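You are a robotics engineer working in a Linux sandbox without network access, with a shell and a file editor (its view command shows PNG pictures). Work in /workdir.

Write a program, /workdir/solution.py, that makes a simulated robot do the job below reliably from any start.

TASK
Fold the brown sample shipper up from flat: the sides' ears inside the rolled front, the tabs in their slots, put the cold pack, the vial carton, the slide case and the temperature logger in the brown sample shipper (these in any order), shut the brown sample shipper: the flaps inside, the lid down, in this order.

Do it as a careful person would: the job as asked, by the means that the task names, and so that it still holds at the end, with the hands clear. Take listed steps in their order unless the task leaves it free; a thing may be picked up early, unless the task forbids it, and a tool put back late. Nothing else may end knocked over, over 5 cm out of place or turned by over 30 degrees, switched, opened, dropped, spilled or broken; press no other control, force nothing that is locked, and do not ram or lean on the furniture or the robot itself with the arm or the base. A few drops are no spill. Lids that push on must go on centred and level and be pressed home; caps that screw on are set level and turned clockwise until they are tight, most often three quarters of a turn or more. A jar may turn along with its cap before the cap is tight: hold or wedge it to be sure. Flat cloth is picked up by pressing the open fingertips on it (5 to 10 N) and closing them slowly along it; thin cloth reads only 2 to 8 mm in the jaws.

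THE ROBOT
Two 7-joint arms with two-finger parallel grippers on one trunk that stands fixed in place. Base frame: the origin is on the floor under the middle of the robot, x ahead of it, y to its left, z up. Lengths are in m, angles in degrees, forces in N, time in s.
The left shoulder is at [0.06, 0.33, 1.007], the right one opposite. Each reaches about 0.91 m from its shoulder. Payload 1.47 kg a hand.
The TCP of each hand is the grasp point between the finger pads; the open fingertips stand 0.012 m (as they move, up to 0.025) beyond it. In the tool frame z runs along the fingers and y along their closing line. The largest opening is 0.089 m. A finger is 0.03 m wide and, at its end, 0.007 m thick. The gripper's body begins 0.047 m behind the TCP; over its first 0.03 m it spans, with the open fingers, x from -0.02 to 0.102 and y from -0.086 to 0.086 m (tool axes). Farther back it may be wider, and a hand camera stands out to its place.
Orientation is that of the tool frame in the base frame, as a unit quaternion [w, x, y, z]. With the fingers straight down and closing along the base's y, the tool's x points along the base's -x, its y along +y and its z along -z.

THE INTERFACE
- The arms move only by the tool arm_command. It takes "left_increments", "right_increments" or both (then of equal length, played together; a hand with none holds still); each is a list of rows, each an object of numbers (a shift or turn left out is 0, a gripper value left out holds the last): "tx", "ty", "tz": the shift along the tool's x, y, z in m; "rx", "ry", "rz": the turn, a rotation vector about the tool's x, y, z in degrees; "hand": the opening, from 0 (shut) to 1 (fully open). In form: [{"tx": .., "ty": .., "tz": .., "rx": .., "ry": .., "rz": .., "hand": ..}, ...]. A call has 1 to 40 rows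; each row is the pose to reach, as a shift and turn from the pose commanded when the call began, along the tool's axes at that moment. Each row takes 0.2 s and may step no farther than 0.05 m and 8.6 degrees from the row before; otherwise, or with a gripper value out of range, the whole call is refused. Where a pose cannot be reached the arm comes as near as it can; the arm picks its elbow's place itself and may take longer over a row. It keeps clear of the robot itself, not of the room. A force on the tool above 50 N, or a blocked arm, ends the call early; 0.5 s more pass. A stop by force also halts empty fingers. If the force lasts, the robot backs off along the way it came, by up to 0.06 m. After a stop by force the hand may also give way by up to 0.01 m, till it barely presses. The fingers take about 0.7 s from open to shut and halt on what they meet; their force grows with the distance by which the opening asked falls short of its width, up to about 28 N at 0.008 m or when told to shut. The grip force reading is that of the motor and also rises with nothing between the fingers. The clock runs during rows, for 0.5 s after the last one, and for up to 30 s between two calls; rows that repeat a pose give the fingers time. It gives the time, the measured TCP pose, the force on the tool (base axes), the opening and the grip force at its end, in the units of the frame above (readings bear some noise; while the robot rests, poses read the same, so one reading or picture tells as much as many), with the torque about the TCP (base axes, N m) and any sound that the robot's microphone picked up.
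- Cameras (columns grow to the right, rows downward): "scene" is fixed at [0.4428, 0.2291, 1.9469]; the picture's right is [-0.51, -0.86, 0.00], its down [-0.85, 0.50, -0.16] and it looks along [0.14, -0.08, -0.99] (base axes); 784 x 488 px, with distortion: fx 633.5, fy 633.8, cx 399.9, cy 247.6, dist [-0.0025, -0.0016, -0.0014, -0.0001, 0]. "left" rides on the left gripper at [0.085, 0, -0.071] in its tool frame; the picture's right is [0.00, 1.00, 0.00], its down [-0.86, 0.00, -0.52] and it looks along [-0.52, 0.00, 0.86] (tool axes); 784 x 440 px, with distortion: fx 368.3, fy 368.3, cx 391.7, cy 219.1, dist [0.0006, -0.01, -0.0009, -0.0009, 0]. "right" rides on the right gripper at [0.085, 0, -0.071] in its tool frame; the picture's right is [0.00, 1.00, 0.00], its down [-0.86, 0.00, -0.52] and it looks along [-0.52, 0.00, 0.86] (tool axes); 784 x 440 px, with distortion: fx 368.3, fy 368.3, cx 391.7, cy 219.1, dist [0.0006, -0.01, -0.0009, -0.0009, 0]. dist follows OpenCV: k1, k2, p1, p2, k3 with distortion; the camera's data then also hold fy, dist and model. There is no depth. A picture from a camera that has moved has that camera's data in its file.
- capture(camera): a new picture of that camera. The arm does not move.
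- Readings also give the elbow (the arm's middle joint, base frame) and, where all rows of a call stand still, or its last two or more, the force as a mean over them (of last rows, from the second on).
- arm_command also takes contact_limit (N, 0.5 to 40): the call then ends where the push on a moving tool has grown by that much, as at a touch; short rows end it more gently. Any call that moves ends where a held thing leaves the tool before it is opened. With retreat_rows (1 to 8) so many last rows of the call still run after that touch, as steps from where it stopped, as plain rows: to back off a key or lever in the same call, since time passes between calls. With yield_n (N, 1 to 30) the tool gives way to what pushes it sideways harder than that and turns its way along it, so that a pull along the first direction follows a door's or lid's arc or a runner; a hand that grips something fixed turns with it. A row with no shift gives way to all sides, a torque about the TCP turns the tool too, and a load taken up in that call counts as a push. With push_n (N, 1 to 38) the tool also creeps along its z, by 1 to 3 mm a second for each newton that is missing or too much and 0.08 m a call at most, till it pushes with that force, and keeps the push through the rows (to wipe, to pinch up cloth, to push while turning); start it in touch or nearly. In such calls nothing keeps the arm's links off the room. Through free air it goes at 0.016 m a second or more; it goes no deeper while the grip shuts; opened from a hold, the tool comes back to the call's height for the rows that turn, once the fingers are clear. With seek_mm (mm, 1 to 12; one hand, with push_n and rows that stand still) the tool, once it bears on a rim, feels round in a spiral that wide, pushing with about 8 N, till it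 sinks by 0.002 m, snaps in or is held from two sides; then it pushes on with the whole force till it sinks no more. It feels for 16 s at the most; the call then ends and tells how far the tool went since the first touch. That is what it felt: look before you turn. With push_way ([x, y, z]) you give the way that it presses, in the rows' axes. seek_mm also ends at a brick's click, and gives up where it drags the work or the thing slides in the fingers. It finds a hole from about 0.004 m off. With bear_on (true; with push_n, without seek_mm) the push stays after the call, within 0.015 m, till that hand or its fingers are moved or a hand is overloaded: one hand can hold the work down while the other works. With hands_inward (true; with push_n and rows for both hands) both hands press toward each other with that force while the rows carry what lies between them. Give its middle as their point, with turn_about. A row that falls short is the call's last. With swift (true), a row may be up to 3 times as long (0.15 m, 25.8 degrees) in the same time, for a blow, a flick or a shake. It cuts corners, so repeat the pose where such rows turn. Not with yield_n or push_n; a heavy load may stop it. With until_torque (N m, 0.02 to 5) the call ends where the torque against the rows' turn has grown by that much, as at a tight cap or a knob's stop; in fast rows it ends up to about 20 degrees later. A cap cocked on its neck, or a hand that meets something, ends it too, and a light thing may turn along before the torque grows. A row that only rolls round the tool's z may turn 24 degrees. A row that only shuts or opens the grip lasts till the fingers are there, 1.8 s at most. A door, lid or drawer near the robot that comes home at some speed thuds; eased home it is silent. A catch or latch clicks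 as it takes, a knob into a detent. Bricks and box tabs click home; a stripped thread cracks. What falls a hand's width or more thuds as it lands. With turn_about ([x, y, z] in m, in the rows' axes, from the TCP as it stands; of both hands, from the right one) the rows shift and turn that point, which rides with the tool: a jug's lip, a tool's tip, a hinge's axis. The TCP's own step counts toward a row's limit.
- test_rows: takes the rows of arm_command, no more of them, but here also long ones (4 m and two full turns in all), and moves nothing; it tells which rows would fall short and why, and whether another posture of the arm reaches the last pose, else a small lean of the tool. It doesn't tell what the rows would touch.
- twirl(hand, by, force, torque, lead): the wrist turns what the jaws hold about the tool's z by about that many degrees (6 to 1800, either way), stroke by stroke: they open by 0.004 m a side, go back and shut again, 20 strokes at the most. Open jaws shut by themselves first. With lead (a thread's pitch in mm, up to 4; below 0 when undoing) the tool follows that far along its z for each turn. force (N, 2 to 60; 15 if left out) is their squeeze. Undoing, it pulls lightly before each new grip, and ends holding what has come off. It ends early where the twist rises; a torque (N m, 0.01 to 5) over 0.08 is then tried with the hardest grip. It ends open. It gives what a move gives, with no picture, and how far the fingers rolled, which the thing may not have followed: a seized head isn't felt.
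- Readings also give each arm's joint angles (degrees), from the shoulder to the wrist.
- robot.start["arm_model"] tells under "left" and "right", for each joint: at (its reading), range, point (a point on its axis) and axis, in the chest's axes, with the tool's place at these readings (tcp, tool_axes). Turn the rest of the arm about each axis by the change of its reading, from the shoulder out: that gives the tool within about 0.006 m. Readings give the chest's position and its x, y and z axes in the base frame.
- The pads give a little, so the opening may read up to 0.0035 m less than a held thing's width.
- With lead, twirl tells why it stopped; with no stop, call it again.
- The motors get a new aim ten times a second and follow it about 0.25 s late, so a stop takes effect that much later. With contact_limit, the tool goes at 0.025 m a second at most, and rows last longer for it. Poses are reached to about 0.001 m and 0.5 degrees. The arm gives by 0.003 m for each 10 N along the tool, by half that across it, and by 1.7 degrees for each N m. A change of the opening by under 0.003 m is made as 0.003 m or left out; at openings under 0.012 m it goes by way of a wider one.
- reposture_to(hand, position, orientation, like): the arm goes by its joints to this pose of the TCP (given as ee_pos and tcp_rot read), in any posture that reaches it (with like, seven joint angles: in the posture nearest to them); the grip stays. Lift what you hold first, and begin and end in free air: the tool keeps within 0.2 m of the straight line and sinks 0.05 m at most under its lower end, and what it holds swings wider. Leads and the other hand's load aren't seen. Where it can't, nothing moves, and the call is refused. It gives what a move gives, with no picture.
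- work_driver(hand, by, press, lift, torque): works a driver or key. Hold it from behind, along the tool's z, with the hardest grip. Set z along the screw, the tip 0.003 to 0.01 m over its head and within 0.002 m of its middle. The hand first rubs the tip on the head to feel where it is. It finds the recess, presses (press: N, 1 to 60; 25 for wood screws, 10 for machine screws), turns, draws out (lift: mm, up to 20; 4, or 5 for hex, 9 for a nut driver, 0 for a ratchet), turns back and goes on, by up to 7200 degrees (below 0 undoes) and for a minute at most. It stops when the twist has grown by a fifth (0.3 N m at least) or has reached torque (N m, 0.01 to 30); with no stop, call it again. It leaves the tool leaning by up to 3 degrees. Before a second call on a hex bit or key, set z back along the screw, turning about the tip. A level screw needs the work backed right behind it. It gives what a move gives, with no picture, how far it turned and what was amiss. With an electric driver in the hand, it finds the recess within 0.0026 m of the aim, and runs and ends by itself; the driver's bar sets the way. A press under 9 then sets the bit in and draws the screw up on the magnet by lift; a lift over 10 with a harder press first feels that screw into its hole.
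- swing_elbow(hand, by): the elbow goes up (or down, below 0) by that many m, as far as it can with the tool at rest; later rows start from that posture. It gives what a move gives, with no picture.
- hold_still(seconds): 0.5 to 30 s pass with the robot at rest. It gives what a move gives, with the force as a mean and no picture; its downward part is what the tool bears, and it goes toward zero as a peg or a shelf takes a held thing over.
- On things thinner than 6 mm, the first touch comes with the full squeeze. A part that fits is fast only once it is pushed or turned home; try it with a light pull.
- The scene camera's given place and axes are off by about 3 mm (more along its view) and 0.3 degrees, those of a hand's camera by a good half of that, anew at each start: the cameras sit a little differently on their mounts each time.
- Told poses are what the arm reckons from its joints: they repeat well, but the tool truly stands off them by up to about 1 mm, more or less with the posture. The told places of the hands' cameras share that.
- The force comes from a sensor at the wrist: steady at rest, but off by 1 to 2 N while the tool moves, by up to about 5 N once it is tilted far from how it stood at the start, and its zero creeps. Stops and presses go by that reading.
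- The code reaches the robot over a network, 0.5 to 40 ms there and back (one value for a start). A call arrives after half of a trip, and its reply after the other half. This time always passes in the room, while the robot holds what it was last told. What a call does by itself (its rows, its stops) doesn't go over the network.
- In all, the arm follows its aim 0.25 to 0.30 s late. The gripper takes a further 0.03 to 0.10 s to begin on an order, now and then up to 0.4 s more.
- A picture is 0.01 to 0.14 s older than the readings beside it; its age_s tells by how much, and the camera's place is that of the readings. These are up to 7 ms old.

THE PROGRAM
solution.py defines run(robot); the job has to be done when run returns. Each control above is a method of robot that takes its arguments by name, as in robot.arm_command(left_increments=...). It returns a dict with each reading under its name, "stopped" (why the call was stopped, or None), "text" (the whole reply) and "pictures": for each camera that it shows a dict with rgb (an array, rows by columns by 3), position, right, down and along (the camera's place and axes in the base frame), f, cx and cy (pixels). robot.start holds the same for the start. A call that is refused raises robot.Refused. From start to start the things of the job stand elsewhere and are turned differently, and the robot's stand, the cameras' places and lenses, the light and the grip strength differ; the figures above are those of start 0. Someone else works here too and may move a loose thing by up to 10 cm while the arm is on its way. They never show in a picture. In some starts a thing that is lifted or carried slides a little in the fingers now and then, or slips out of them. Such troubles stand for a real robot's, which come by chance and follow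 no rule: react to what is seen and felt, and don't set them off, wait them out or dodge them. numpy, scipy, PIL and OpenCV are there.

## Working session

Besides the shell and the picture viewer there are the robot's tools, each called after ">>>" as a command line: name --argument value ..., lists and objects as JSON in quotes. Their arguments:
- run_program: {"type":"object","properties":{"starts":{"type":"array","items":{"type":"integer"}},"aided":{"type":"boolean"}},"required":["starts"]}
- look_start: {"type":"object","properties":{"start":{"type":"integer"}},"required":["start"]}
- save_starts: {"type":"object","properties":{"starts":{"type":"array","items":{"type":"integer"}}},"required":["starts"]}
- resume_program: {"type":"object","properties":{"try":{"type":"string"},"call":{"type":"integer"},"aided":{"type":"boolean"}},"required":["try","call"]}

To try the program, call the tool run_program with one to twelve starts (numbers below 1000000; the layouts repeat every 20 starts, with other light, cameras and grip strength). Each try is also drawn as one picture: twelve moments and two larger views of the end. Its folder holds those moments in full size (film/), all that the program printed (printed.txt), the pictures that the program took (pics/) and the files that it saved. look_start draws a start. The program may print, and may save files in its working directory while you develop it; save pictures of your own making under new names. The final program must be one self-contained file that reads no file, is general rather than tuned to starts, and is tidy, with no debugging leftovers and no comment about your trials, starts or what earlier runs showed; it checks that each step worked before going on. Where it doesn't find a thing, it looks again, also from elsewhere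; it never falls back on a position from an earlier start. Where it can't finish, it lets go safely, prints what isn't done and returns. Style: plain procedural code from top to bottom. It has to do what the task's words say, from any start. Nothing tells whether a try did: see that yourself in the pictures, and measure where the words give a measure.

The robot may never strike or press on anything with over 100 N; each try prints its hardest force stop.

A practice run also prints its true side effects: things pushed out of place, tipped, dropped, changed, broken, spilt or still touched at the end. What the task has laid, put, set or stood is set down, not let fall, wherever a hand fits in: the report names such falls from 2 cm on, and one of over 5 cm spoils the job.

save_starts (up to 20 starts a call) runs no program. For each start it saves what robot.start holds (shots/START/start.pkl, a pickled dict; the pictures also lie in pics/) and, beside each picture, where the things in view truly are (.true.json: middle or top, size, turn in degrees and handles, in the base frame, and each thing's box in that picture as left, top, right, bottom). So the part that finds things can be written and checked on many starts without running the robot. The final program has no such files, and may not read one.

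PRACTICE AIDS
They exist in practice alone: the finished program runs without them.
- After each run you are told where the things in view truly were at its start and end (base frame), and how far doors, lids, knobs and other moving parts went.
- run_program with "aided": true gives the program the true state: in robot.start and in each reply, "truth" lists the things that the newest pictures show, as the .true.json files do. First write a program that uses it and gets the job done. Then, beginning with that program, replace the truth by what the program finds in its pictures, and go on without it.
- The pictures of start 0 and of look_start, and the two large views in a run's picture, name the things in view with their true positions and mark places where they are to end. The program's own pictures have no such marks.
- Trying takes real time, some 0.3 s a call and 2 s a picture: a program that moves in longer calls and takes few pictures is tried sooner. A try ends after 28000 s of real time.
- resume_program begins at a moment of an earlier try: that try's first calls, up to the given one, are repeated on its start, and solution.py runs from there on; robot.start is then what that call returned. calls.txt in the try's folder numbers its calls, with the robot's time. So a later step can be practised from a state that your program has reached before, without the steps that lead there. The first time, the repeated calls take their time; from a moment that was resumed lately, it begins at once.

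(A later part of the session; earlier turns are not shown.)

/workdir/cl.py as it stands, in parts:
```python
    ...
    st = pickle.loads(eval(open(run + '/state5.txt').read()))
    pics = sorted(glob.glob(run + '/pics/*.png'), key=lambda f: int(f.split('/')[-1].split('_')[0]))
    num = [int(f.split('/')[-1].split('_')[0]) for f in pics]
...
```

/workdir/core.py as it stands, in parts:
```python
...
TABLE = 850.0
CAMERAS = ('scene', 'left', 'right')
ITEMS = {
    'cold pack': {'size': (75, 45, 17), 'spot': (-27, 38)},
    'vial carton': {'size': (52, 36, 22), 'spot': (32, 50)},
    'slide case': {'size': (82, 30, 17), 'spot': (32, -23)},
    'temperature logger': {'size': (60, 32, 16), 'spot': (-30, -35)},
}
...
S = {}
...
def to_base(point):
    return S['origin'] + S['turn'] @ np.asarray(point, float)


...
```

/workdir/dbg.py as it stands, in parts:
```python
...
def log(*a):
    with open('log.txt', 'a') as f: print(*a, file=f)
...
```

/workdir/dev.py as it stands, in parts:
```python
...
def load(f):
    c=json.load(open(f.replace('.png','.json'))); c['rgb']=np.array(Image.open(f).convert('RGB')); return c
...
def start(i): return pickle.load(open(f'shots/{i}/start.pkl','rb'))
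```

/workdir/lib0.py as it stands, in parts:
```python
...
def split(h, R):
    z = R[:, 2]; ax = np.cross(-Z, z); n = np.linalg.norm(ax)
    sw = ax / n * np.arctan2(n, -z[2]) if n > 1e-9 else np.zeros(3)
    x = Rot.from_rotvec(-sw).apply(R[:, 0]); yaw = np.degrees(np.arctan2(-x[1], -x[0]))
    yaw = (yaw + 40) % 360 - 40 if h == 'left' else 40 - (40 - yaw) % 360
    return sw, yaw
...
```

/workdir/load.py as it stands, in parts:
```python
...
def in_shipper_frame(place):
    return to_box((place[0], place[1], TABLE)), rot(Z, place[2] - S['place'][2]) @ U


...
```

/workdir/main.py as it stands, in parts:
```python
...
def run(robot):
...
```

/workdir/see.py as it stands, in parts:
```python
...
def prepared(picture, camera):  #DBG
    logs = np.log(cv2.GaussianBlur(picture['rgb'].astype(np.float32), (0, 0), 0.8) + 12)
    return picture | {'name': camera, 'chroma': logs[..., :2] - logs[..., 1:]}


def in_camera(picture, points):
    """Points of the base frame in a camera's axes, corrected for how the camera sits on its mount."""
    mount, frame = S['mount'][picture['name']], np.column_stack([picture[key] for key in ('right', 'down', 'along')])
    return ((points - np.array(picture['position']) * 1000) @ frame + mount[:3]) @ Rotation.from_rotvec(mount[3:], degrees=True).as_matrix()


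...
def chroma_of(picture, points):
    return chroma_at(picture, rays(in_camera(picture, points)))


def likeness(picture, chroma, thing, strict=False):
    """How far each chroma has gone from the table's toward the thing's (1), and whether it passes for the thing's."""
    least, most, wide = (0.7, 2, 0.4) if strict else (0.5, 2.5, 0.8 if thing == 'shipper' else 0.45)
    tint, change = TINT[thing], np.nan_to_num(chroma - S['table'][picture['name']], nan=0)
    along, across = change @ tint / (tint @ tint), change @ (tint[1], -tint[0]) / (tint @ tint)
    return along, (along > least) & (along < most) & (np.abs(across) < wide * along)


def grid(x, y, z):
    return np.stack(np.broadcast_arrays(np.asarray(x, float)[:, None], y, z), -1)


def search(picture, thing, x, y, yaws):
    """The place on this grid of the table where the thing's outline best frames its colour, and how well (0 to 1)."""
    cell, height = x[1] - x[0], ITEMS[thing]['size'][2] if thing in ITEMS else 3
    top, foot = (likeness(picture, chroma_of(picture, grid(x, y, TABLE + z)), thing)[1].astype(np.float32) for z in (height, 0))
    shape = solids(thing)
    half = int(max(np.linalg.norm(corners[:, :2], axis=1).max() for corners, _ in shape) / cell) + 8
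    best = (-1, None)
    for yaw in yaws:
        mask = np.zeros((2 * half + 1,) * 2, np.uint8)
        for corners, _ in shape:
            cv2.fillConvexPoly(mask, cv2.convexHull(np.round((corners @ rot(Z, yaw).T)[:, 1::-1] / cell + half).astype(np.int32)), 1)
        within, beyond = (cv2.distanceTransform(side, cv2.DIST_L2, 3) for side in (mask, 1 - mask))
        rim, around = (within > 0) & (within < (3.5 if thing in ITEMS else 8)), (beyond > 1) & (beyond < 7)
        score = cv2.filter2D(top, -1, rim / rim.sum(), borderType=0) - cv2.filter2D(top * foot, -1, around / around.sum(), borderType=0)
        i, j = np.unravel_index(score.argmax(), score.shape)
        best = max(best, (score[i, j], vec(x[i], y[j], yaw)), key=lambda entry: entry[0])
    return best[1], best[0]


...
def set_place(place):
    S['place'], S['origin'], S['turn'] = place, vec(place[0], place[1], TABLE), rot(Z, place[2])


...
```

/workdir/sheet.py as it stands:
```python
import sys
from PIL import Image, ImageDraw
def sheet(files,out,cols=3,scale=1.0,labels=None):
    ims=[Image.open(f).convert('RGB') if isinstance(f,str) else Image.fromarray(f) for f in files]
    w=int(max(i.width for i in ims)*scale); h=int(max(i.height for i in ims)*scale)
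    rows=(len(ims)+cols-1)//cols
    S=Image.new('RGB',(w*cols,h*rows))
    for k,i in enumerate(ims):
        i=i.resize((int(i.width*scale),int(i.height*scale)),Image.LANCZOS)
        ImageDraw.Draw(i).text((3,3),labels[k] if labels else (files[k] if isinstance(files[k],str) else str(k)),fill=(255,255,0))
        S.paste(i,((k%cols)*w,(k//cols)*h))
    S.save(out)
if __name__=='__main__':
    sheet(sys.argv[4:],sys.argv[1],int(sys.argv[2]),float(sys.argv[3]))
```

```bash
cd /workdir && cat fold.py
```

```text
# The way of the rolled front: the angles of its three creases, the finger's place on the inner wall, and its lean.
ROLL = (
    (35, 6, 70, 10, 30), (50, 6, 72, 10, 30), (65, 8, 74, 11, 30), (78, 10, 76, 13, 30), (88, 12, 78, 18, 30),
    (90, 15, 80, 31, 28), (90, 30, 82, 32, 22), (90, 42, 86, 32, 16), (90, 52, 92, 33, 8), (90, 60, 98, 37, 0),
)


def press(hand, newtons, zero):
    """Bears down until the tool feels that much from below, and gives way to what it feels from the side."""
    down = -W + 0.25 * toward_shoulder(hand, where(hand, TIP))
    for _ in range(7):
        felt = force(hand) - zero
        if felt[2] > newtons - 1.5:
            return
        move({hand: shifted(hand, down * min(0.5 * (newtons - felt[2]) + 0.5, 8) + np.clip(felt * (0.3, 0.3, 0), -3, 3))}, step=4)


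def hold(hand, u, v, away, lean, newtons):
    """Presses the shipper on the table with the shut fingertips, the hand leaning along away."""
    R = axes(-W * cosd(lean) - away * sind(lean), -away)
    move({hand: [in_reach(hand, pose((u, v, 130), R, NOSE, 0)), pose((u, v, 10), R, NOSE)]})
    zero = force(hand)
    if not move({hand: pose((u, v, -7), R, NOSE)}, contact_limit=3):
        raise Trouble('the holding hand met nothing')
    press(hand, newtons, zero)
    st('hold')  #DBG
    look(shaded=True)
    if np.linalg.norm(where(hand, NOSE) - (u, v, 3)) > 12:
        raise Trouble('the shipper is not where the hand came down')


def let_go(hand, up):
    p, R = measured(hand)
    move({hand: (p + 3 * Z, R, None)}, step=8)
    move({hand: in_reach(hand, (p + up * Z, R, None))})


def edge_pose(panel, d, w):
    """The shut hand with its narrow face d out from a panel's crease and its tip w above the table."""
    return pose(panel['hinge'] + panel['out'] * d + W * w, panel['R'], panel['nose'], 0)


def edge_place(hand, panel):
    p = where(hand, panel['nose']) - panel['hinge']
    return p @ panel['out'], p[2]


def flat_panel(u, v, out, width, R=None, rise=None, gap=6):
    """A panel that lies flat, with the hand's orientation and the corner of the fingertips that meets its edge."""
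    R = axes(-W, out) if R is None else R
    nose = TIP + vec(-15 * np.sign(R[:, 0] @ out), -5 * np.sign(np.round(R[2, 1], 2)), 0)
    return {'hinge': vec(u, v, 0), 'out': out, 'width': width, 'R': R, 'nose': nose, 'rise': rise or 0.42 * width, 'start': width + gap}


def land(hand, panel):
    """Sets the fingertips on the table beyond a panel's edge; gives the free force and the height asked for."""
    for _ in range(4):
        move({hand: [edge_pose(panel, panel['start'], 30), edge_pose(panel, panel['start'], 8)]})
        zero, w = force(hand), 4
        while w > -4 and force(hand)[2] - zero[2] < 2.5 and edge_place(hand, panel)[1] > -1.5:
            w -= 2
            move({hand: edge_pose(panel, panel['start'], w)}, step=3)
        floor = edge_place(hand, panel)[1]
        if floor < -1.5:
            w, floor = w - floor - 0.3, -0.3
            move({hand: edge_pose(panel, panel['start'], w)})
        if floor < 2:
            panel['floor'] = floor
            return zero, w
        st('landed high', floor)  #DBG
        move({hand: edge_pose(panel, panel['start'], 30)})
        along = np.cross(W, panel['out'])
        panel['hinge'] = panel['hinge'] - 18 * along * np.sign(along @ (panel['hinge'] - (0, 150, 0)) + 0.1)
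    raise Trouble('something lies where the finger has to go')


def lift_edge(hand, panel, newtons=17):
    """Presses on a flat panel's edge and carries it up, so that the crease keeps a bend."""
    holder, out, width, start = OTHER[hand], panel['out'], panel['width'], panel['start']
    outward = -out @ toward_shoulder(hand, panel['hinge'] + out * width)
    for _ in range(3):
        zero, w = land(hand, panel)
        floor, d, push, braced, more = panel['floor'], width + 2, 0, 0, 4
        for _ in range(8):
            brace = max(0, min(12, 3 + 0.6 * push) - braced)
            d, w, braced = d - more, w - 0.4 * more * max(0, outward), braced + brace
            move({hand: edge_pose(panel, d, w), holder: shifted(holder, out * brace)}, step=2.5)
            felt, (edge, high) = force(hand) - zero, edge_place(hand, panel)
            push = felt @ out
            st('push', round(d, 1), round(w, 1), round(edge, 1), round(high, 1), round(floor, 1))  #DBG
            more = np.clip((newtons + 1 - push) * 0.5 + 0.1 * felt[2] * max(0, -outward), 0, 5)
            w += np.clip(floor - high + 0.4 * (felt[2] - 3), -2, 3)
            if (push > newtons - 2 and felt[2] < 5) or edge < width - 12:
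                break
        met = push > newtons / 2
        for step in range(10 if met else 0):
            a = np.degrees(np.arcsin(max(0, high - floor) / width))
            ahead = a + (5 if step == 0 else 8)
            d -= width * (cosd(a) - cosd(ahead)) + np.clip((newtons - push) * 0.5, -1, 3)
            w += width * (sind(ahead) - sind(a))
            move({hand: edge_pose(panel, d, w)}, step=4)
            push = (force(hand) - zero) @ out
            st('lift', round(edge_place(hand, panel)[1], 1))  #DBG
            if push < 3:
                break
            edge, high = edge_place(hand, panel)
            edge += width - np.sqrt(width ** 2 - (high - floor) ** 2)
            if high - floor > panel['rise']:
                wait(1.5)
                break
        if met:
            panel['hinge'] = panel['hinge'] + out * (edge - width)
        move({hand: edge_pose(panel, start + 3, 25 if met else 3), holder: shifted(holder, out * -0.6 * braced)})
        if push >= 3 or not met:
            return


def crease(hand, panel, angle, dwell, aside=0):
    """Raises a flat panel by its edge and folds it over by angle, while the other hand holds the card."""
    width, start = panel['width'], panel['start']

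    def arc(a, preload=3):
        s, c, push = sind(a), cosd(a), np.interp(a, [20, 60], [preload, 3])
        if a <= 90:
            d, w = width * c + 1.5 * s - push, 1.5 + width * s - 1.5 * c - np.interp(a, [50, 85], [7, 10])
        else:
            d, w = (width - 9) * c + (1.5 - push) * s, 1.5 + (width - 9) * s - (1.5 - push) * c
        return clear(d, w, np.interp(a, [45, 90], [0, 1]))

    def clear(d, w, part=1):
        p, R, gap = edge_pose(panel, d, w)
        return p + S['turn'] @ V * aside * part, R, gap

    move({hand: in_reach(hand, edge_pose(panel, start + 1, 70))})
    for _ in range(3):
        lift_edge(hand, panel)
        move({hand: edge_pose(panel, start + 2, 7)})
        move({hand: edge_pose(panel, start + 2, max(panel['floor'], 0) + 1)}, step=3)
        st('free')  #DBG
        zero = force(hand)
        for preload in (3, 4.5, 6):
            move({hand: arc(10, preload)}, step=3)
            st('preload', preload)  #DBG
            if (force(hand) - zero) @ panel['out'] > 9:
                break
        move({hand: [arc(a, preload) for a in (18, 27, 36, 45)]})
        st('45', S['reading'][hand + '_elbow'])  #DBG
        borne = np.linalg.norm(force(hand) - zero)
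        move({hand: [arc(a, preload) for a in np.linspace(45, angle, 11)[1:]]})
        st('max', np.array(edge_place(hand, panel)))  #DBG
        borne = max(borne, np.linalg.norm(force(hand) - zero))
        if dwell:
            wait(dwell)
        back = start - width / 2 - 4
        move({hand: [arc(a) for a in (120, 95) if a < angle] + [clear(back, width + 2), in_reach(hand, clear(back, 95))]})
        st('rest')  #DBG
        if borne > 1.8:
            return
    raise Trouble('a panel does not come up')


def bend_ear(hand, su, sv):
    """Swings an ear of a raised side in and far past its place, so that it rests square."""
    name = '%s %s ear' % ('near' if su < 0 else 'far', 'front' if sv < 0 else 'back')
    if bent(name):
        return
    up, inward, along = vec(su * sind(12), 0, cosd(12)), vec(-su * cosd(12), 0, sind(12)), sv * V
    root = vec(su * 76.5, sv * 88.3, 1.5) + 13 * up
    R = axes(-W, along)
    R = lean_for_reach(hand, [root + vec(su * u, sv * v, 30) for u, v in ((30, 35), (-30, 25), (-45, -15), (-20, -40))], R, toward_shoulder(hand, root)) @ R
    outline = np.array([(x, y * side, z) for x in (-15, 15) for side in (-1, 1) for y, z in ((5, 0), (12, -7), (13, -18))]) @ R.T

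    def arc(a, r=33, high=0):
        normal = inward * cosd(a) - along * sind(a)
        return pose(root + r * (along * cosd(a) + inward * sind(a)) - normal * (1.5 + max(outline @ normal)) + W * (high + max(0, -5 - min(outline[:, 2]))), R, TIP, 0)

    S['folds'][name] = (0, 50, 105)
    move({hand: [in_reach(hand, arc(-20, 38, 80)), arc(-20, 38, 45), arc(-20, 38, 4)]})
    move({hand: [arc(a) for a in (0, 20, 40, 60, 80, 100, 115, 130, 145, 157, 168)]})
    st('ear')  #DBG
    wait(3)
    move({hand: [arc(140), arc(110), arc(75), arc(65, 38), arc(65, 38, 70)]})
    st('ear rest')  #DBG
    S['folds'][name] = (80, 105)


def bent(name):
    return min(S['folds'].get(name, (0,))) > 0


def raise_panel(name, rests, *how):
    """Creases a panel that is still flat, and notes between which angles it then rests."""
    if not bent(name):
        S['folds'][name] = (0, rests[1] / 2, rests[1])
        crease(*how)
        S['folds'][name] = rests


def far_lifter(v):
    """The hand for a far panel's edge and the way it leans; the left elbow swings wide unless the shipper is turned to it."""
    within = stretch('right', *pose((135, v, 0), rot(U, 30) @ axes(-W, -U))[:2]) < REACH + 10
    return ('right', -1) if within and S['place'][2] < 3 else ('left', 1)


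def raise_far_side():
    lifter, sv = far_lifter(42)
    hold(OTHER[lifter], -30, 20 if sv > 0 else 62, -sv * V, 40, 27)
    air(lifter, ((110, 42 + 160 * sv, 130), -U))
    raise_panel('far side', (62, 90), lifter, flat_panel(76.5, 42, U, 44.5, rot(U, -30 * sv) @ axes(-W, -U)), 142, 4, 25 * sv)
    air(lifter, ((110, 42 + 180 * sv, 130), -U))
    let_go(OTHER[lifter], 70)


def raise_near_side():
    hold('right', 25, -40, -V, 40, 27)
    air('left', ((-130, 200, 130), -U))
    raise_panel('near side', (62, 90), 'left', flat_panel(-76.5, -35, -U, 44.5), 142, 4, 30)
    air('left', ((-100, 190, 130), -U), ((-100, 190, 130), V))
    look(shaded=True)
    bend_ear('left', -1, 1)
    bend_ear('left', 1, 1)
    air('left', ((0, 170, 170), V))
    let_go('right', 100)


def slant_for(point):
    """The least lean toward the robot, about the shipper's length, with which the right hand reaches a point."""
    return next((a for a in range(0, 30, 2) if stretch('right', *pose(point, rot(V, -a) @ axes(-W, U))[:2]) < FULL_REACH - 5), 30)


def free_spot(places):
    """Where along the inner wall's edge the items leave most room for the finger."""
    def room(u):
        return min(10, clearance(placed(grid((u - 13, u, u + 13), (-188, -200, -213, -226), 0), S['place']), places)) - 0.02 * abs(u)

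    return max((0, -15, 15, -32, 32, -42, 42, -52, 52, -69, 69), key=room)


def curl_front():
    """Bends the front ears in, then creases the inner wall and the front wall so that both keep a bend."""
    u = free_spot(find_items())
    air('right', ((40, -200, 160), -V))
    hold('left', 0, 35, V, 30, 27)
    bend_ear('right', 1, -1)
    air('right', ((0, -170, 130), -V))
    bend_ear('right', -1, -1)
    R = rot(V, -slant_for((u, -100, 65))) @ axes(-W, -V)
    inner = flat_panel(u, -143.3, -V, 44.7 if 20 < abs(u) < 62 else 42.2, R, rise=29)
    S['folds'] = {'roof': (0, 12), 'front': (0, 6)} | S['folds']
    raise_panel('inner', (50, 85), 'right', inner, 135, 1)
    raise_panel('front', (28, 62), 'right', flat_panel(u, inner['hinge'][1] + 51.8, -V, 53.3, R, rise=26, gap=30), 80, 3)
    let_go('left', 110)


def chain(a, b, c, s):
    """The point (v, w) on the inner wall's outside, s from its crease, at these angles of the front's creases."""
    v = -91.5 - 45 * cosd(a) - 6.8 * cosd(a + b) - s * cosd(a + b + c) - 1.5 * sind(a + b + c)
    w = 1.5 + 45 * sind(a) + 6.8 * sind(a + b) + s * sind(a + b + c) - 1.5 * cosd(a + b + c)
    return v, w


def square_sides():
    """Draws both sides upright with the left fingers on the back ears, and holds the shipper down by them."""
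    R = axes(-W, V)

    def tips(w, gap):
        return pose((0, 87, w), R, (0, 0, tip_z(gap)), gap)

    move({'left': [tips(110, 89), tips(57, 89)]})
    zero = force('left')
    for w, gap in ((50, 89), (47, 82), (44, 75), (41, 69), (38, 63), (31, 66)):
        move({'left': tips(w, gap)})
        st('sq', w, opening('left'))  #DBG
    if force('left')[2] - zero[2] < 3:
        raise Trouble('the back ears are not under the fingers')


def roll_front(slant):
    """Stands the front wall up, rolls the inner wall over the ears and pinches it against the front wall."""
    def finger(v, w, lean, gap):
        return pose((slant - 5, v, w), rot(U, lean) @ rot(V, -slant) @ axes(-W, U), (-15, -gap / 2, tip_z(gap)), gap)

    move({'right': [in_reach('right', finger(-160, 100, 30, 40)), finger(-148, 50, 30, 40)]})
    S['folds'] |= {'front': (28, 60, 92), 'roof': (0, 45, 90), 'inner': (50, 95, 140)}
    for a, b, c, s, lean in ROLL:
        v, w = chain(a, b, c, s)
        move({'right': finger(v, w, lean, (v + 93.5) / cosd(lean) if a == 90 else 39)}, step=6, turn=4)
        st('roll', a, b, c, opening('right'), S['reading']['right_gripper_force'])  #DBG
        if force('right')[2] > 18:
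            raise Trouble('the inner wall jams')
    move({'right': finger(-72, 10, 0, 22)})
    move({'right': finger(-85, 10, 0, 0)})
    st('g', opening('right'), S['reading']['right_gripper_force'])  #DBG
    if opening('right') > 26:
        raise Trouble('the inner wall has not rolled over')


def seat_tabs(slant):
    """Presses on the rolled front with the left hand while the right one works the tabs into their slots."""
    let_go('left', 50)
    air('left', ((-30, 170, 130), V), ((-30, 170, 130), -U))
    corner = TIP + vec(15, 0, 0)
    for back, aside in ((10, 0), (10, 8), (20, 8), (20, 16), (25, 24)):
        R = rot(U, -back) @ rot(V, -max(30, 28 + slant) - aside) @ axes(-W, -U)
        way = [pose(point, R, corner) for point in ((-75, 0, 120), (-68, -50, 68), (-64, -85.5, 57), (-64, -91, 35))]
        if can_reach('left', way):
            break
    log('lean', back, aside, slant)  #DBG
    move({'left': way[:-1]})
    zero, S['clicks'] = force('left'), 0
    for newtons in (24, 30, 34, 36):
        move({'right': shifted('right', (0, 0, 0), 10)})
        press('left', newtons, zero)
        st('pressed', where('left', corner))  #DBG
        move({'right': shifted('right', (0, 0, 0), 0)})
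        st('shut', where('left', corner), opening('right'))  #DBG
        move({'right': shifted('right', (0, 0, 0), 12)})
        st('light', where('left', corner), opening('right'), S['clicks'])  #DBG
        if S['clicks'] >= 2:
            press('left', 38, zero)
            wait(3)
            st('home', where('left', corner))  #DBG
            break
    let_go('left', 15)
    move({'left': way[1::-1]})
    park('left')
    move({'right': shifted('right', (0, 0, 0), 36)})
    move({'right': shifted('right', (0, 20, 0), 80)})
    let_go('right', 100)
    st('up')  #DBG
    if S['clicks'] < 2:
        raise Trouble('the tabs did not click home')


def front_slant(shift=0):
    """The lean that the right hand needs to roll the front, were the shipper shifted by this much."""
    return next((a for a in range(0, 30, 2) if slant_for(vec(a, -70, 60) + shift) <= a), 30)


def draw_nearer():
    """Drags the shipper toward the right shoulder, so that the right hand need not lean into the left one's way."""
    if front_slant() > 10:
        way, places, far = toward_shoulder('right', vec(0, -70, 0)), find_items(), 0
        front = grid((-60, -20, 20, 60), (-160, -195), 0)
        while far < 100 and front_slant(far * way) > 6 and clearance(placed(front + (far + 5) * way, S['place']), places) > 0:
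            far += 5
        hold('left', 0, 35, V, 30, 10)
        move({'left': shifted('left', far * way)}, step=4)
        set_place(S['place'] + S['turn'] @ way * far)
        st('drawn', far)  #DBG
        let_go('left', 110)


def lock_front():
    if len(S['folds']['front']) > 1:
        slant = front_slant()
        square_sides()
        roll_front(slant)
        seat_tabs(slant)
        S['folds'] |= {name: (90,) for name in S['folds']}
```

```bash
cd /workdir && cat lid.py && cat fm.py && cat build.py
```

```text
def side_pose(side, v, high, gap, tilt=0):
    """The right fingers astride a side; tilt turns them with the shipper about its front edge."""
    R = rot(U, 30) @ axes(-W, -V)
    return pose(vec(0, -93, 0) + rot(U, tilt) @ (vec(76.5 * side, 93 + v, 28) - high * R[:, 2]), rot(U, tilt) @ R, (0, 0, tip_z(3)), gap)


def take_side(side, v):
    move({'right': [in_reach('right', side_pose(side, v, 100, 26)), side_pose(side, v, 35, 26), side_pose(side, v, 0, 26)]})
    move({'right': side_pose(side, v, 0, 0)})
    st('side', opening('right'))  #DBG
    if not 1 < opening('right') < 6:
        raise Trouble('the side is not in the fingers')


def slide_shipper(x, y):
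    """Draws the shipper by its near side to this place, square to the robot."""
    if np.abs(S['place'] - (x, y, 0)).max() > 8:
        take_side(-1, 0)
        set_place(vec(x, y, 0))
        move({'right': side_pose(-1, 0, 0, 0)}, step=15, turn=2)
        move({'right': side_pose(-1, 0, 0, 26)})
        move({'right': in_reach('right', side_pose(-1, 0, 70, 26))})
        st('slid')  #DBG


def slide_for_creases():
    """The lid's end comes to lie where the base lay, so that the hand has free room around it."""
    x, y, _ = S['home']
    nearer = np.clip(x - 540, 0, 40)
    slide_shipper(x - nearer, max(y - 245, -100) if nearer < 30 else -100)


def slide_for_shutting():
    """The far wing comes within reach of the upright right hand."""
    x = S['place'][0]
    slide_shipper(x, -100 if x < 520 else -160)


def crease_near_wing():
    hold('right', 25, 215, -V, 40, 29)
    air('left', ((-130, 260, 200), -U))
    raise_panel('near wing', (30, 60), 'left', flat_panel(-71.5, 235, -U, 37), 96, 0)
    air('left', ((-50, 330, 130), -U))
    let_go('right', 100)


def crease_far_wing():
    lifter, sv = far_lifter(248)
    hold(OTHER[lifter], -15, 260 - 15 * sv, -sv * V, 40, 29)
    air(lifter, ((110, 260 + 110 * sv, 130), -U))
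    raise_panel('far wing', (30, 60), lifter, flat_panel(71.5, 260 + 12 * sv, U, 37, rot(U, -30 * sv) @ axes(-W, -U)), 96, 0)
    air(lifter, ((60, 260 + 110 * sv, 130), -U))
    let_go(OTHER[lifter], 100)


def crease_flap():
    hold('right', 0, 195, -V, 40, 29)
    air('left', ((0, 380, 130), V))
    raise_panel('flap', (80, 115), 'left', flat_panel(0, 309.5, V, 36), 170, 5)
    let_go('right', 100)


def lid_axes(a):
    """The lid's hinge, its direction and its outer normal when it has swung by a from flat."""
    wall = min(90, max(0.6 * a, a - 11))
    return vec(0, 91.5 + 45 * cosd(wall), 1.5 + 45 * sind(wall)), vec(0, cosd(a), sind(a)), vec(0, sind(a), -cosd(a))


def lid_pose(a):
    """The shut left fingers behind the lid."""
    hinge, along, normal = lid_axes(a)
    R = rot(U, -42) @ axes(-W, -V)
    if a < 50:
        return pose(hinge + 173 * along + 1.5 * normal, R, TIP + vec(15, 0, -22), 0)
    return pose(hinge + 151 * along + normal * (1.5 + 15 * abs(R[:, 0] @ normal)), R, TIP, 0)


def straddle_pose(a, edge, depth, push=0):
    """One left finger on the lid, the other beside its near wing: edge out from the middle and depth under the lid."""
    hinge, along, normal = lid_axes(a)
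    lean = np.degrees(np.arcsin((depth + 1.5) / OPEN))
    R = rot(U, np.clip(a - 180, -46, -27)) @ rot(V, -lean) @ axes(-W, -V)
    point = hinge + 136 * along + (OPEN * cosd(lean) - edge) * U + normal * (1.5 + 15 * abs(R[:, 0] @ normal) - push)
    return pose(point, R, (0, np.sign(R[0, 1]) * OPEN / 2, tip_z(OPEN)), OPEN)


def far_wing_pose(a, edge, depth):
    """The shut right fingers beside the far wing: edge out from the middle and depth under the lid."""
    hinge, along, normal = lid_axes(a)
    R = rot(V, 3) @ axes(-W, U)
    deepest = min(R @ vec(0, y * side, z) @ normal for side in (-1, 1) for y, z in ((5, 0), (12, -7)))
    return pose(hinge + 122 * along + edge * U - normal * (depth + deepest), R, NOSE, 0)


def get_under_lid():
    """Tips the shipper so that the left fingers get under the flat lid, and lifts the lid's end."""
    take_side(1, 15)
    R = rot(U, -40) @ axes(-W, -V)
    move({'left': [pose((0, 360, 120), R, TIP, 0), pose((0, 345, 13), R, TIP, 0)]})
    move({'right': side_pose(1, 15, 0, 0, 7)}, step=6, turn=2)
    move({'left': pose((0, 295, 13), R, TIP, 0)}, step=15)
    move({'right': side_pose(1, 15, 0, 0), 'left': lid_pose(12)}, step=6, turn=2)
    move({'right': side_pose(1, 15, 0, 16)})
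    move({'right': side_pose(1, -45, 0, 16)}, step=20)
    move({'right': side_pose(1, -45, 0, 0)})
    st('regrip')  #DBG
    move({'left': [lid_pose(a) for a in (20, 30, 40, 49)]}, step=20)


def get_behind_lid():
    take_side(1, -45)
    p, R, _ = lid_pose(50)
    move({'left': [(p + S['turn'] @ by, R, 0) for by in (vec(0, 80, 70), vec(0, 60, 0))]})


def swing_lid():
    """Swings the lid over till it is half shut, and brings a finger beside each wing."""
    move({'left': [lid_pose(a) for a in (60, 70, 80, 90, 100)]}, step=20)
    move({'left': [straddle_pose(105, 110, -1.5), straddle_pose(110, 110, -1.5), straddle_pose(120, 105, 35), straddle_pose(134, 105, 35)]}, step=15)
    st('lid')  #DBG
    wait(3)
    move({'right': side_pose(1, -45, 0, 20)})
    move({'right': side_pose(1, -45, 40, 20)}, step=15)
    move({'right': [in_reach('right', shifted('right', (65, -10, 10), 0)), in_reach('right', far_wing_pose(134, 118, 35), FULL_REACH), far_wing_pose(134, 105, 35)]})
    st('free')  #DBG


def tuck_wings():
    """Squeezes both wings square between the hands and lowers the lid till the sides have caught them."""
    def both(a, edge, depth, squeeze):
        return {'left': straddle_pose(a, edge - 3 - squeeze, depth), 'right': far_wing_pose(a, edge - squeeze, depth)}

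    for fold, squeeze in ((46, 0), (57, 0.5), (68, 1), (79, 2), (90, 3)):
        move(both(134, 71.5 + 37 * cosd(fold) + 1.5 * sind(fold), 6 + 37 * sind(fold), squeeze), step=3)
        st('fold', fold)  #DBG
    for squeeze in (6.5, 9, 12):
        move(both(134, 73, 43, squeeze), step=4)
        st('squeeze', squeeze)  #DBG
        zero = force('left')
        for a in (137, 140, 144, 148, 153):
            move(both(a, 73, 43, squeeze), step=8)
            st('lower', a)  #DBG
            if force('left')[2] - zero[2] > 6:
                break
        else:
            move(both(153, 88, 43, 0), step=5)
            st('off')  #DBG
            move({'right': in_reach('right', shifted('right', (25, 0, 60)))})
            return
    raise Trouble('the wings do not go inside')


def press_lid():
    """Presses the lid down till it is flush; it must get there with little force."""
    zero = force('left')
    for a, push in ((158, 0), (163, 0), (168, 0), (172, 0), (176, 0), (180, 0), (180, 3), (180, 6)):
        move({'left': straddle_pose(a, 92, 15, push)}, step=6)
        st('lid', a, push)  #DBG
        if force('left')[2] - zero[2] > (12 if a < 180 else 8 + 3 * push):
            raise Trouble('the lid does not go down')
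    wait(4)
    let_go('left', 100)


def lid_state():
    """How the lid stands in new pictures."""
    for state, back, lid in (('caught', (85, 92), (55, 75, 92)), ('raised', (35, 55, 75), (5, 35)), ('flat', (0, 15), (0, 10))):
        S['folds'] |= {'back': back, 'lid': lid}
        if shipper_found():
            return state
    raise Trouble('the lid does not look as it should')


def shut_lid():
    state = lid_state() if 'lid' in S['folds'] else 'flat'
    log('lid is', state)  #DBG
    S['folds'] |= {'back': (0, 45, 90), 'lid': (0, 45, 90)}
    if state == 'caught':
        p, R, _ = straddle_pose(150, 92, 15)
        move({'left': [(p + 70 * Z, R, OPEN), (p, R, OPEN)]})
    else:
        if state == 'flat':
            get_under_lid()
        else:
            get_behind_lid()
        swing_lid()
        tuck_wings()
    press_lid()
    S['folds'] |= {name: (90,) for name in S['folds']}
import sys, pickle, dev, glob, re, os
from multiprocessing import Pool
exec(''.join(open(f).read() for f in ['core.py', 'see.py', 'fold.py', 'load.py', 'lid.py']))
real = likeness
def one(run):
    global likeness
    text = open(run + '/log.txt').read()
    m = re.search(r'===== (\d+) put', text)
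    if not m: return
    before = text[:m.start()]
    k = len(re.findall(r'^   (found|look) ', before, re.M)) + len(re.findall(r'^look failed.*\nlook failed', before, re.M))
    num = sorted(int(os.path.basename(f).split('_')[0]) for f in glob.glob(run + '/pics/*_scene.png'))
    S.update(pickle.loads(eval(open('%s/state%s.txt' % (run, m.group(1))).read()))); set_place(S['place'])
    pics = [prepared(dev.load('%s/pics/%03d_%s.png' % (run, num[k] + i, c)), c) for i, c in enumerate(CAMERAS)]
    out = [run[5:]]
    for name in ('temperature logger', 'vial carton'):
        for least in (0.5, 0.65, 0.8):
            def likeness(p, c, t, strict=False):
                a, b = real(p, c, t); return a, b & (a > least)
            o = to_base((0, 10, 0))
            false = [search(p, name, o[0] + np.arange(-110, 110, 1.5), o[1] + np.arange(-110, 130, 1.5), range(0, 180, 12))[1] for p in pics]
            o = to_base((0, -290, 0))
            true = [search(p, name, o[0] + np.arange(-250, 300, 1.5), o[1] + np.arange(-150, 140, 1.5), range(0, 180, 12))[1] for p in pics]
            out.append((max(false), max(true), true[0]))
            if name == 'vial carton': break
    return out
def safe(r):
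    try: return one(r)
    except Exception as e: return [r, repr(e)]
if __name__ == '__main__':
    runs = [r for r in sorted(glob.glob('runs/0[56]*_start*')) if r[5:8] >= '052' and os.path.exists(r + '/state1.txt')]
    with Pool(2) as p:
        for r in p.map(safe, runs):
            if r and (isinstance(r[1], str) or r[1][0] > 0.15 or r[3][1] < 0.5 or r[4][0] > 0.2): print(r[0], ' | '.join(x if isinstance(x, str) else '%.2f %.2f %.2f' % x for x in r[1:]))
    print(len(runs))
import sys, re
src = ''.join(open(f).read() for f in ['core.py', 'see.py', 'fold.py', 'load.py', 'lid.py', 'main.py'])
if sys.argv[1:] == ['final']:
    src = ''.join(l for l in src.splitlines(True) if '#DBG' not in l)
else:
    src += open('dbg.py').read()
    if len(sys.argv) > 2 and sys.argv[1] != 'extra':
        src += '\nRESUME = (%s, %s)\n' % (sys.argv[2], open('runs/%s/state%s.txt' % (sys.argv[1], sys.argv[2])).read())
    if sys.argv[1:2] == ['extra']: src += ''.join(open(f).read() for f in sys.argv[2:])
open('solution.py', 'w').write(src)
```

```bash
cd /workdir && cp see.py bak/see_064.py && cp load.py bak/load_064.py && cp fold.py bak/fold_064.py && cp main.py bak/main_064.py && cp core.py bak/core_064.py && cp lid.py bak/lid_064.py
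python3 - <<'E'
s=open('see.py').read()
old="""def grid(x, y, z):"""
new='''def coloured_like(picture, points, thing):
    """How surely (0 to 1) a picture shows a thing's colour at these points; card lit by card has a pale tint of some items."""
    along, alike = likeness(picture, chroma_of(picture, points), thing)
    return (alike * np.clip(3 * along - 1.3 if thing in ITEMS else 1, 0, 1)).astype(np.float32)


def grid(x, y, z):'''
assert old in s
s=s.replace(old,new)
old="""    top, foot = (likeness(picture, chroma_of(picture, grid(x, y, TABLE + z)), thing)[1].astype(np.float32) for z in (height, 0))"""
new="""    top, foot = (coloured_like(picture, grid(x, y, TABLE + z), thing) for z in (height, 0))"""
assert old in s
s=s.replace(old,new)
open('see.py','w').write(s)
E
cat > fm2.py <<'E'
import sys, pickle, dev, glob, re, os
from multiprocessing import Pool
exec(''.join(open(f).read() for f in ['core.py', 'see.py', 'fold.py', 'load.py', 'lid.py']))
def one(run):
    text = open(run + '/log.txt').read()
    m = re.search(r'===== (\d+) put', text)
    if not m: return
    before = text[:m.start()]
    k = len(re.findall(r'^   (found|look) ', before, re.M)) + len(re.findall(r'^look failed.*\nlook failed', before, re.M))
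    num = sorted(int(os.path.basename(f).split('_')[0]) for f in glob.glob(run + '/pics/*_scene.png'))
    S.update(pickle.loads(eval(open('%s/state%s.txt' % (run, m.group(1))).read()))); set_place(S['place'])
    pics = [prepared(dev.load('%s/pics/%03d_%s.png' % (run, num[k] + i, c)), c) for i, c in enumerate(CAMERAS)]
    out = [run[5:]]
    for name in ITEMS:
        o = to_base((0, 10, 0))
        false = [search(p, name, o[0] + np.arange(-110, 110, 1.5), o[1] + np.arange(-110, 130, 1.5), range(0, 180, 12))[1] for p in pics]
        o = to_base((0, -290, 0))
        true = [search(p, name, o[0] + np.arange(-250, 300, 1.5), o[1] + np.arange(-150, 140, 1.5), range(0, 180, 12))[1] for p in pics]
        out.append((max(false), max(true), true[0]))
    return out
def safe(r):
    try: return one(r)
    except Exception as e: return [r, repr(e)]
if __name__ == '__main__':
    runs = [r for r in sorted(glob.glob('runs/0[56]*_start*')) if r[5:8] >= '052' and os.path.exists(r + '/state1.txt')]
    with Pool(2) as p:
        for r in p.map(safe, runs):
            if r and (isinstance(r[1], str) or any(x[0] > 0.15 or x[1] < 0.6 for x in r[1:])): print(r[0], ' | '.join(x if isinstance(x, str) else '%.2f %.2f %.2f' % x for x in r[1:]))
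    print(len(runs))
E
time python3 fm2.py 2>&1 | head -60
```

```text
052_start29 0.00 0.79 0.66 | 0.00 0.97 0.86 | 0.00 0.75 0.58 | 0.19 0.72 0.72
053_start77 0.00 0.77 0.51 | 0.00 0.97 0.60 | 0.00 0.80 0.46 | 0.15 0.55 0.29
053_start79 0.00 0.93 0.57 | 0.00 0.95 0.62 | 0.00 0.84 0.55 | 0.13 0.60 0.60
057_start103 0.00 0.78 0.70 | 0.00 0.98 0.72 | 0.00 0.91 0.68 | 0.16 0.82 0.71
057_start104 0.00 0.82 0.54 | 0.00 0.70 0.70 | 0.00 0.53 0.53 | 0.07 0.55 0.55
057_start105 0.00 0.88 0.53 | 0.00 0.78 0.55 | 0.00 0.42 0.42 | 0.19 0.64 0.64
058_start103 0.00 0.78 0.70 | 0.00 0.98 0.72 | 0.00 0.90 0.68 | 0.16 0.85 0.72
058_start104 0.00 0.82 0.54 | 0.00 0.71 0.71 | 0.00 0.53 0.53 | 0.07 0.55 0.55
058_start105 0.00 0.87 0.53 | 0.00 0.79 0.54 | 0.00 0.42 0.42 | 0.19 0.64 0.64
058_start106 0.00 0.86 0.71 | 0.01 0.99 0.82 | 0.00 0.73 0.71 | 0.16 0.81 0.81
060_start217 0.00 0.77 0.57 | 0.00 0.97 0.74 | 0.00 0.79 0.61 | 0.12 0.47 0.29
060_start29 0.00 0.79 0.67 | 0.00 0.97 0.87 | 0.00 0.73 0.58 | 0.18 0.72 0.72
060_start71 0.00 0.77 0.64 | 0.00 0.95 0.89 | 0.01 0.44 0.29 | 0.11 0.93 0.69
064_start216 0.00 0.83 0.54 | 0.00 0.98 0.69 | 0.00 0.84 0.48 | 0.16 0.85 0.65
064_start309 0.00 0.74 0.52 | 0.00 0.94 0.59 | 0.00 0.67 0.38 | 0.29 0.54 0.54
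064_start323 0.00 0.76 0.59 | 0.00 0.95 0.64 | 0.00 0.83 0.42 | 0.16 0.80 0.47
064_start337 0.00 0.77 0.61 | 0.00 0.98 0.93 | 0.00 0.77 0.68 | 0.11 0.48 0.31
064_start346 0.00 0.82 0.65 | 0.00 0.97 0.61 | 0.00 0.68 0.49 | 0.23 0.55 0.55
064_start348 0.00 0.63 0.53 | 0.00 0.98 0.88 | 0.00 0.86 0.64 | 0.16 0.76 0.39
064_start357 0.00 0.78 0.61 | 0.00 0.96 0.92 | 0.00 0.80 0.65 | 0.17 0.42 0.25
44
real	0m41.258s
user	1m17.946s
sys	0m0.239s
```

```bash
cd /workdir && grep -n "def seen_item" -A8 dbg.py && grep -h "temperature logger" runs/064_start357/log.txt | head -8 && ls runs/064_start357/pics | head -5 && cat > fm3.py <<'E'
import sys, pickle, dev, glob, re, os
from multiprocessing import Pool
exec(''.join(open(f).read() for f in ['core.py', 'see.py', 'fold.py', 'load.py', 'lid.py']))
new = coloured_like
def old(picture, points, thing): return likeness(picture, chroma_of(picture, points), thing)[1].astype(np.float32)
def one(run):
    global coloured_like
    text = open(run + '/log.txt').read()
    m = re.search(r'===== (\d+) put', text)
    if not m: return
    S.update(pickle.loads(eval(open('%s/state%s.txt' % (run, m.group(1))).read()))); set_place(S['place'])
    files = sorted(glob.glob(run + '/pics/*.png'))
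    out = []
    for i, f in enumerate(files):
        c = f.split('_')[-1][:-4]
        if c == 'scene' or i < 30: continue
        if any('scene' in g for g in files[max(0, i - 2):i]): continue
        p = prepared(dev.load(f), c)
        o = np.array(p['position']) * 1000; a = np.array(p['along']); o = o + a * (TABLE - o[2]) / a[2]
        for name in ITEMS:
            r = []
            for coloured_like in (old, new):
                r.append(search(p, name, o[0] + np.arange(-90, 90, 1.5), o[1] + np.arange(-90, 90, 1.5), range(0, 180, 6))[1])
            if r[0] > 0.45 and r[1] < 0.55: out.append('%s %s %.2f>%.2f' % (os.path.basename(f)[:-4], name[:4], *r))
    return run[5:], out
def safe(r):
    try: return one(r)
    except Exception as e: return [r, [repr(e)]]
if __name__ == '__main__':
    runs = [r for r in sorted(glob.glob('runs/0[56]*_start*')) if r[5:8] >= '053' and os.path.exists(r + '/state1.txt')]
    with Pool(2) as p:
        for r in p.map(safe, runs):
            if r and r[1]: print(r[0], '; '.join(r[1][:6]))
    print(len(runs))
E
time python3 fm3.py 2>&1 | head -60
```

```text
34:def seen_item(name, place, score, support):
35-    t = TR.get(name); d = ''
36-    if t: d = place - (t['centre'][0] * 1000, t['centre'][1] * 1000, t['yaw']); d[2] = (d[2] + 90) % 180 - 90; d = (d, t['centre'][2], t['tilt'])
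37-    log('   item', name, in_shipper_frame(place)[0][:2], 'err', d, round(score, 2), support, 'call', S['robot'].calls)
38-class Counted:
39-    def __init__(self, robot): self.robot, self.calls, self.start, self.Refused = robot, 0, robot.start, robot.Refused
40-    def __getattr__(self, name):
41-        def call(**k):
42-            self.calls += 1
search temperature logger [ 661.9 -125.7    0. ] 0.71
search temperature logger [ 661.8 -125.     0. ] 0.72
temperature logger right (array([ 248.6, -102.3,    0. ]), array([-0.9, -0.4, -0. ]), 0) (array([-30., -35.,   3.]), array([0., 1., 0.]), np.float64(0.0)) 32 73
   item temperature logger [ 247.6 -100.8] err (array([ 0.8,  1.8, -0.2]), 0.858, 0) 0.71 [-0.2  0.2] call 249
   item temperature logger [-27.6 -37.4] err (array([ 2.2, -2.1, -0.4]), 0.861, 0) 0.94 [0.2 0.5] call 257
000_left.json
000_left.png
000_right.json
000_right.png
000_scene.json
053_start68 295_right vial 0.46>0.45; 360_right vial 0.55>0.54
053_start69 344_right vial 0.46>0.45
053_start75 296_left cold 0.50>0.47; 337_right vial 0.47>0.47; 356_left temp 0.48>0.46
053_start76 320_left cold 0.46>0.45; 346_left cold 0.61>0.55; 354_left temp 0.52>0.50; 388_left slid 0.45>0.45
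053_start77 294_right cold 0.59>0.53
053_start78 327_right cold 0.45>0.44
053_start79 294_left vial 0.46>0.46; 322_right cold 0.46>0.44
057_start101 322_left cold 0.57>0.53; 340_left slid 0.55>0.53; 346_left temp 0.50>0.21; 358_left temp 0.52>0.46; 383_left slid 0.55>0.53; 385_left vial 0.53>0.53
057_start103 273_left vial 0.45>0.43; 292_right slid 0.54>0.51; 319_right cold 0.52>0.49; 342_right cold 0.52>0.50; 365_right cold 0.52>0.49; 388_right cold 0.53>0.50
057_start104 321_right vial 0.51>0.51; 431_left cold 0.54>0.52; 472_right temp 0.52>0.51; 474_right cold 0.50>0.49; 488_right cold 0.45>0.44; 492_right cold 0.46>0.45
057_start105 312_right cold 0.56>0.55; 314_right temp 0.48>0.14; 356_right slid 0.46>0.45; 403_right cold 0.51>0.50; 419_right temp 0.54>0.45; 421_right cold 0.52>0.48
057_start113 276_right vial 0.55>0.55
058_start100 321_left temp 0.45>0.44; 327_left temp 0.51>0.50; 337_left temp 0.83>0.53; 341_left temp 0.67>0.49; 381_left vial 0.48>0.47; 402_left cold 0.49>0.48
058_start103 276_left vial 0.47>0.46; 295_right slid 0.53>0.52; 322_right cold 0.54>0.51; 336_right temp 0.55>0.46; 402_left slid 0.48>0.47
058_start104 312_right vial 0.50>0.49; 423_left cold 0.55>0.53; 464_right temp 0.50>0.48; 466_right cold 0.57>0.55; 480_right cold 0.45>0.44; 484_right cold 0.47>0.46
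058_start105 300_left cold 0.52>0.49; 319_right slid 0.47>0.45; 342_right temp 0.54>0.48; 344_right cold 0.50>0.48; 346_right temp 0.55>0.55; 356_right cold 0.53>0.51
058_start106 359_right vial 0.46>0.47; 394_left temp 0.54>0.49; 416_left vial 0.47>0.47; 429_left slid 0.48>0.47; 433_left vial 0.55>0.55; 437_left vial 0.54>0.54
058_start120 323_left temp 0.49>0.48; 327_left temp 0.54>0.53; 341_left temp 0.49>0.49; 345_left temp 0.54>0.53; 357_left vial 0.54>0.53; 393_left cold 0.47>0.48
060_start211 304_right slid 0.47>0.46; 350_right slid 0.55>0.49
060_start220 352_left vial 0.47>0.46; 380_left cold 0.54>0.51
060_start71 281_right vial 0.50>0.49; 348_right slid 0.47>0.42
064_start216 327_left vial 0.51>0.50; 354_left slid 0.46>0.44
064_start323 307_right slid 0.53>0.51; 320_right temp 0.69>0.53; 324_right temp 0.63>0.32; 364_left slid 0.46>0.45
064_start346 302_right temp 0.58>0.38
064_start348 394_right vial 0.54>0.53
064_start350 361_left cold 0.46>0.44
36
real	2m57.104s
user	5m30.897s
sys	0m0.904s
```

```bash
cd /workdir && python3 sheet.py v/a.png 2 0.8 runs/057_start101/pics/346_left.png runs/057_start105/pics/314_right.png runs/064_start323/pics/324_right.png runs/064_start346/pics/302_right.png
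```

```text
(no output)
```

View /workdir/v/a.png

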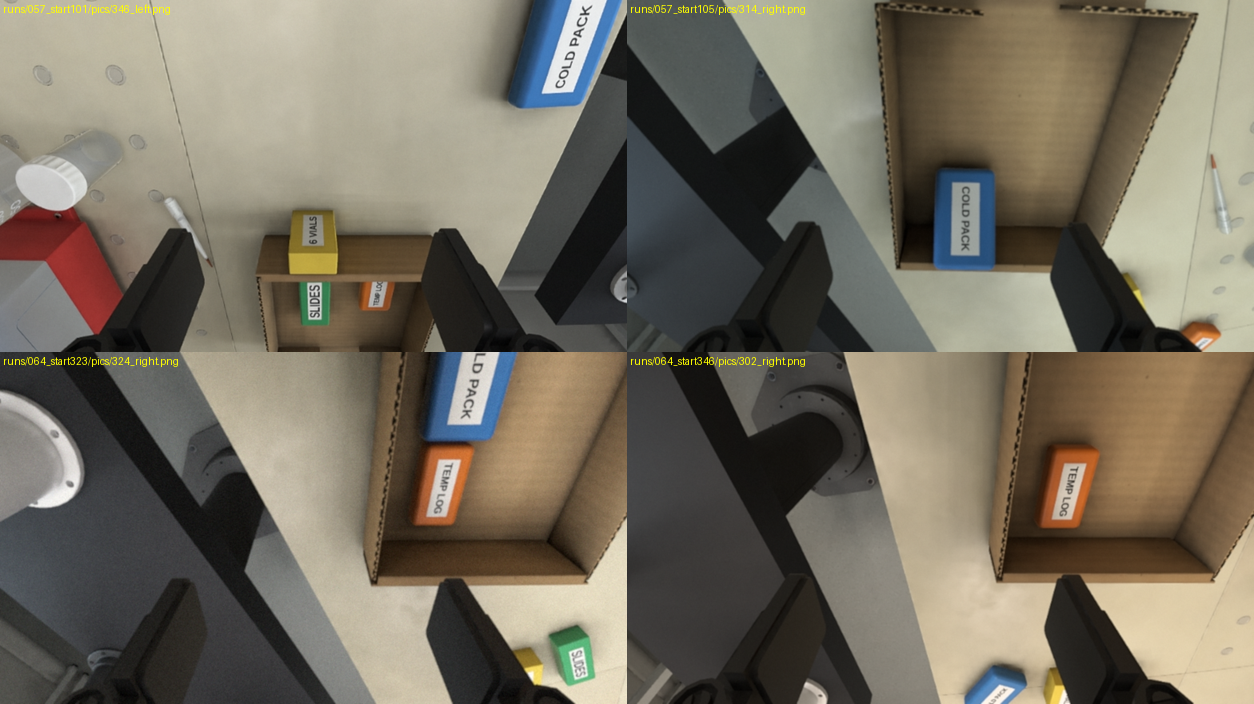

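```bash
cd /workdir && python3 - <<'E'
s=open('see.py').read()
old="""        i, j = np.unravel_index(score.argmax(), score.shape)
"""
new="""        i, j = np.unravel_index((score * trust).argmax(), score.shape)
"""
assert old in s
E
cat > t1.py <<'E'
import sys, pickle, dev, glob, re, os
exec(''.join(open(f).read() for f in ['core.py', 'see.py', 'fold.py', 'load.py', 'lid.py']))
for run, f in (('runs/064_start323', '324_right'), ('runs/064_start346', '302_right')):
    S.update(pickle.loads(eval(open('%s/state6.txt' % run).read()))); set_place(S['place'])
    p = prepared(dev.load('%s/pics/%s.png' % (run, f)), 'right')
    o = to_base((-30, -35, 0))
    r = search(p, 'temperature logger', o[0] + np.arange(-150, 150, 1.5), o[1] + np.arange(-150, 150, 1.5), range(0, 180, 6))
    print(in_shipper_frame(r[0])[0], r[1])
E
python3 t1.py; grep -n "TROUBLE\|search\|item " runs/064_start309/log.txt | cut -c1-170 | head -40
```

```text
[-28.61193091 -34.43143672   0.        ] 0.9346396
[-33.19622218 -33.98306157   0.        ] 0.92767566
4:search shipper [513.  67.  -3.] 0.9
50:search cold pack [ 417.8 -232.6   96. ] 0.81
51:search vial carton [ 506.3 -180.1   96. ] 0.98
52:search slide case [ 567.8 -205.6   78. ] 0.72
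53:search temperature logger [ 660.8 -186.1  108. ] 0.75
121:search cold pack [ 416.8 -231.3  102. ] 0.8
122:search vial carton [ 506.8 -180.3   96. ] 0.98
123:search slide case [ 565.3 -204.3   84. ] 0.73
124:search temperature logger [494.8  -4.8 174. ] 0.89
126:TROUBLE the temperature logger is not under the hand [('left_ee_pos', [0.2999, 0.4702, 1.1305]), ('left_joint angles', [16.5, -44.3, -26.7, 121.3, -18.5, 99.2, -136.3
129:search cold pack [ 417.2 -231.3  102. ] 0.8
130:search vial carton [ 505.7 -180.3   96. ] 0.98
131:search slide case [ 567.2 -205.8   78. ] 0.73
132:search temperature logger [495.2  -4.8 174. ] 0.89
134:TROUBLE the temperature logger is not under the hand [('left_ee_pos', [0.3002, 0.4695, 1.13]), ('left_joint angles', [16.2, -44.2, -26.5, 121.4, -18.3, 99.1, -136.4])
137:search cold pack [ 417.2 -232.9   96. ] 0.81
138:search vial carton [ 505.7 -180.4   96. ] 0.98
139:search slide case [ 567.2 -204.4   78. ] 0.73
140:search temperature logger [492.2  -4.9 174. ] 0.89
142:TROUBLE the temperature logger is not under the hand [('left_ee_pos', [0.2999, 0.4696, 1.1301]), ('left_joint angles', [15.9, -44.0, -26.4, 121.3, -18.1, 99.1, -136.7
145:search cold pack [ 417.5 -232.9  102. ] 0.81
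146:search vial carton [ 506.  -180.4   96. ] 0.98
147:search slide case [ 567.5 -205.9   78. ] 0.73
148:search temperature logger [492.5  -4.9 174. ] 0.89
150:TROUBLE the temperature logger is not under the hand [('left_ee_pos', [0.3, 0.4695, 1.1299]), ('left_joint angles', [16.6, -44.3, -26.8, 121.3, -18.4, 99.3, -136.3]),
153:search cold pack [ 417.3 -233.   102. ] 0.81
154:search vial carton [ 505.8 -180.5   96. ] 0.98
155:search slide case [ 567.3 -206.    78. ] 0.74
156:search temperature logger [492.3  -5.  174. ] 0.89
158:TROUBLE the temperature logger is not under the hand [('left_ee_pos', [0.2996, 0.4698, 1.13]), ('left_joint angles', [16.4, -44.2, -26.7, 121.4, -18.3, 99.2, -136.4])
161:search cold pack [ 417.7 -232.9  102. ] 0.8
162:search vial carton [ 506.2 -180.4   96. ] 0.98
163:search slide case [ 567.7 -204.4   78. ] 0.73
164:search temperature logger [495.7  -6.4 174. ] 0.89
166:TROUBLE the temperature logger is not under the hand [('left_ee_pos', [0.3, 0.4694, 1.1305]), ('left_joint angles', [16.1, -44.1, -26.5, 121.3, -18.0, 99.1, -136.4]),
169:search cold pack [ 416.8 -231.3  102. ] 0.8
170:search vial carton [ 506.8 -180.3   96. ] 0.98
171:search slide case [ 568.3 -205.8   78. ] 0.74
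172:search temperature logger [497.8  -4.8 174. ] 0.89
174:TROUBLE the temperature logger is not under the hand [('left_ee_pos', [0.2998, 0.4697, 1.13]), ('left_joint angles', [15.6, -43.9, -26.2, 121.4, -18.0, 99.0, -136.8])
```

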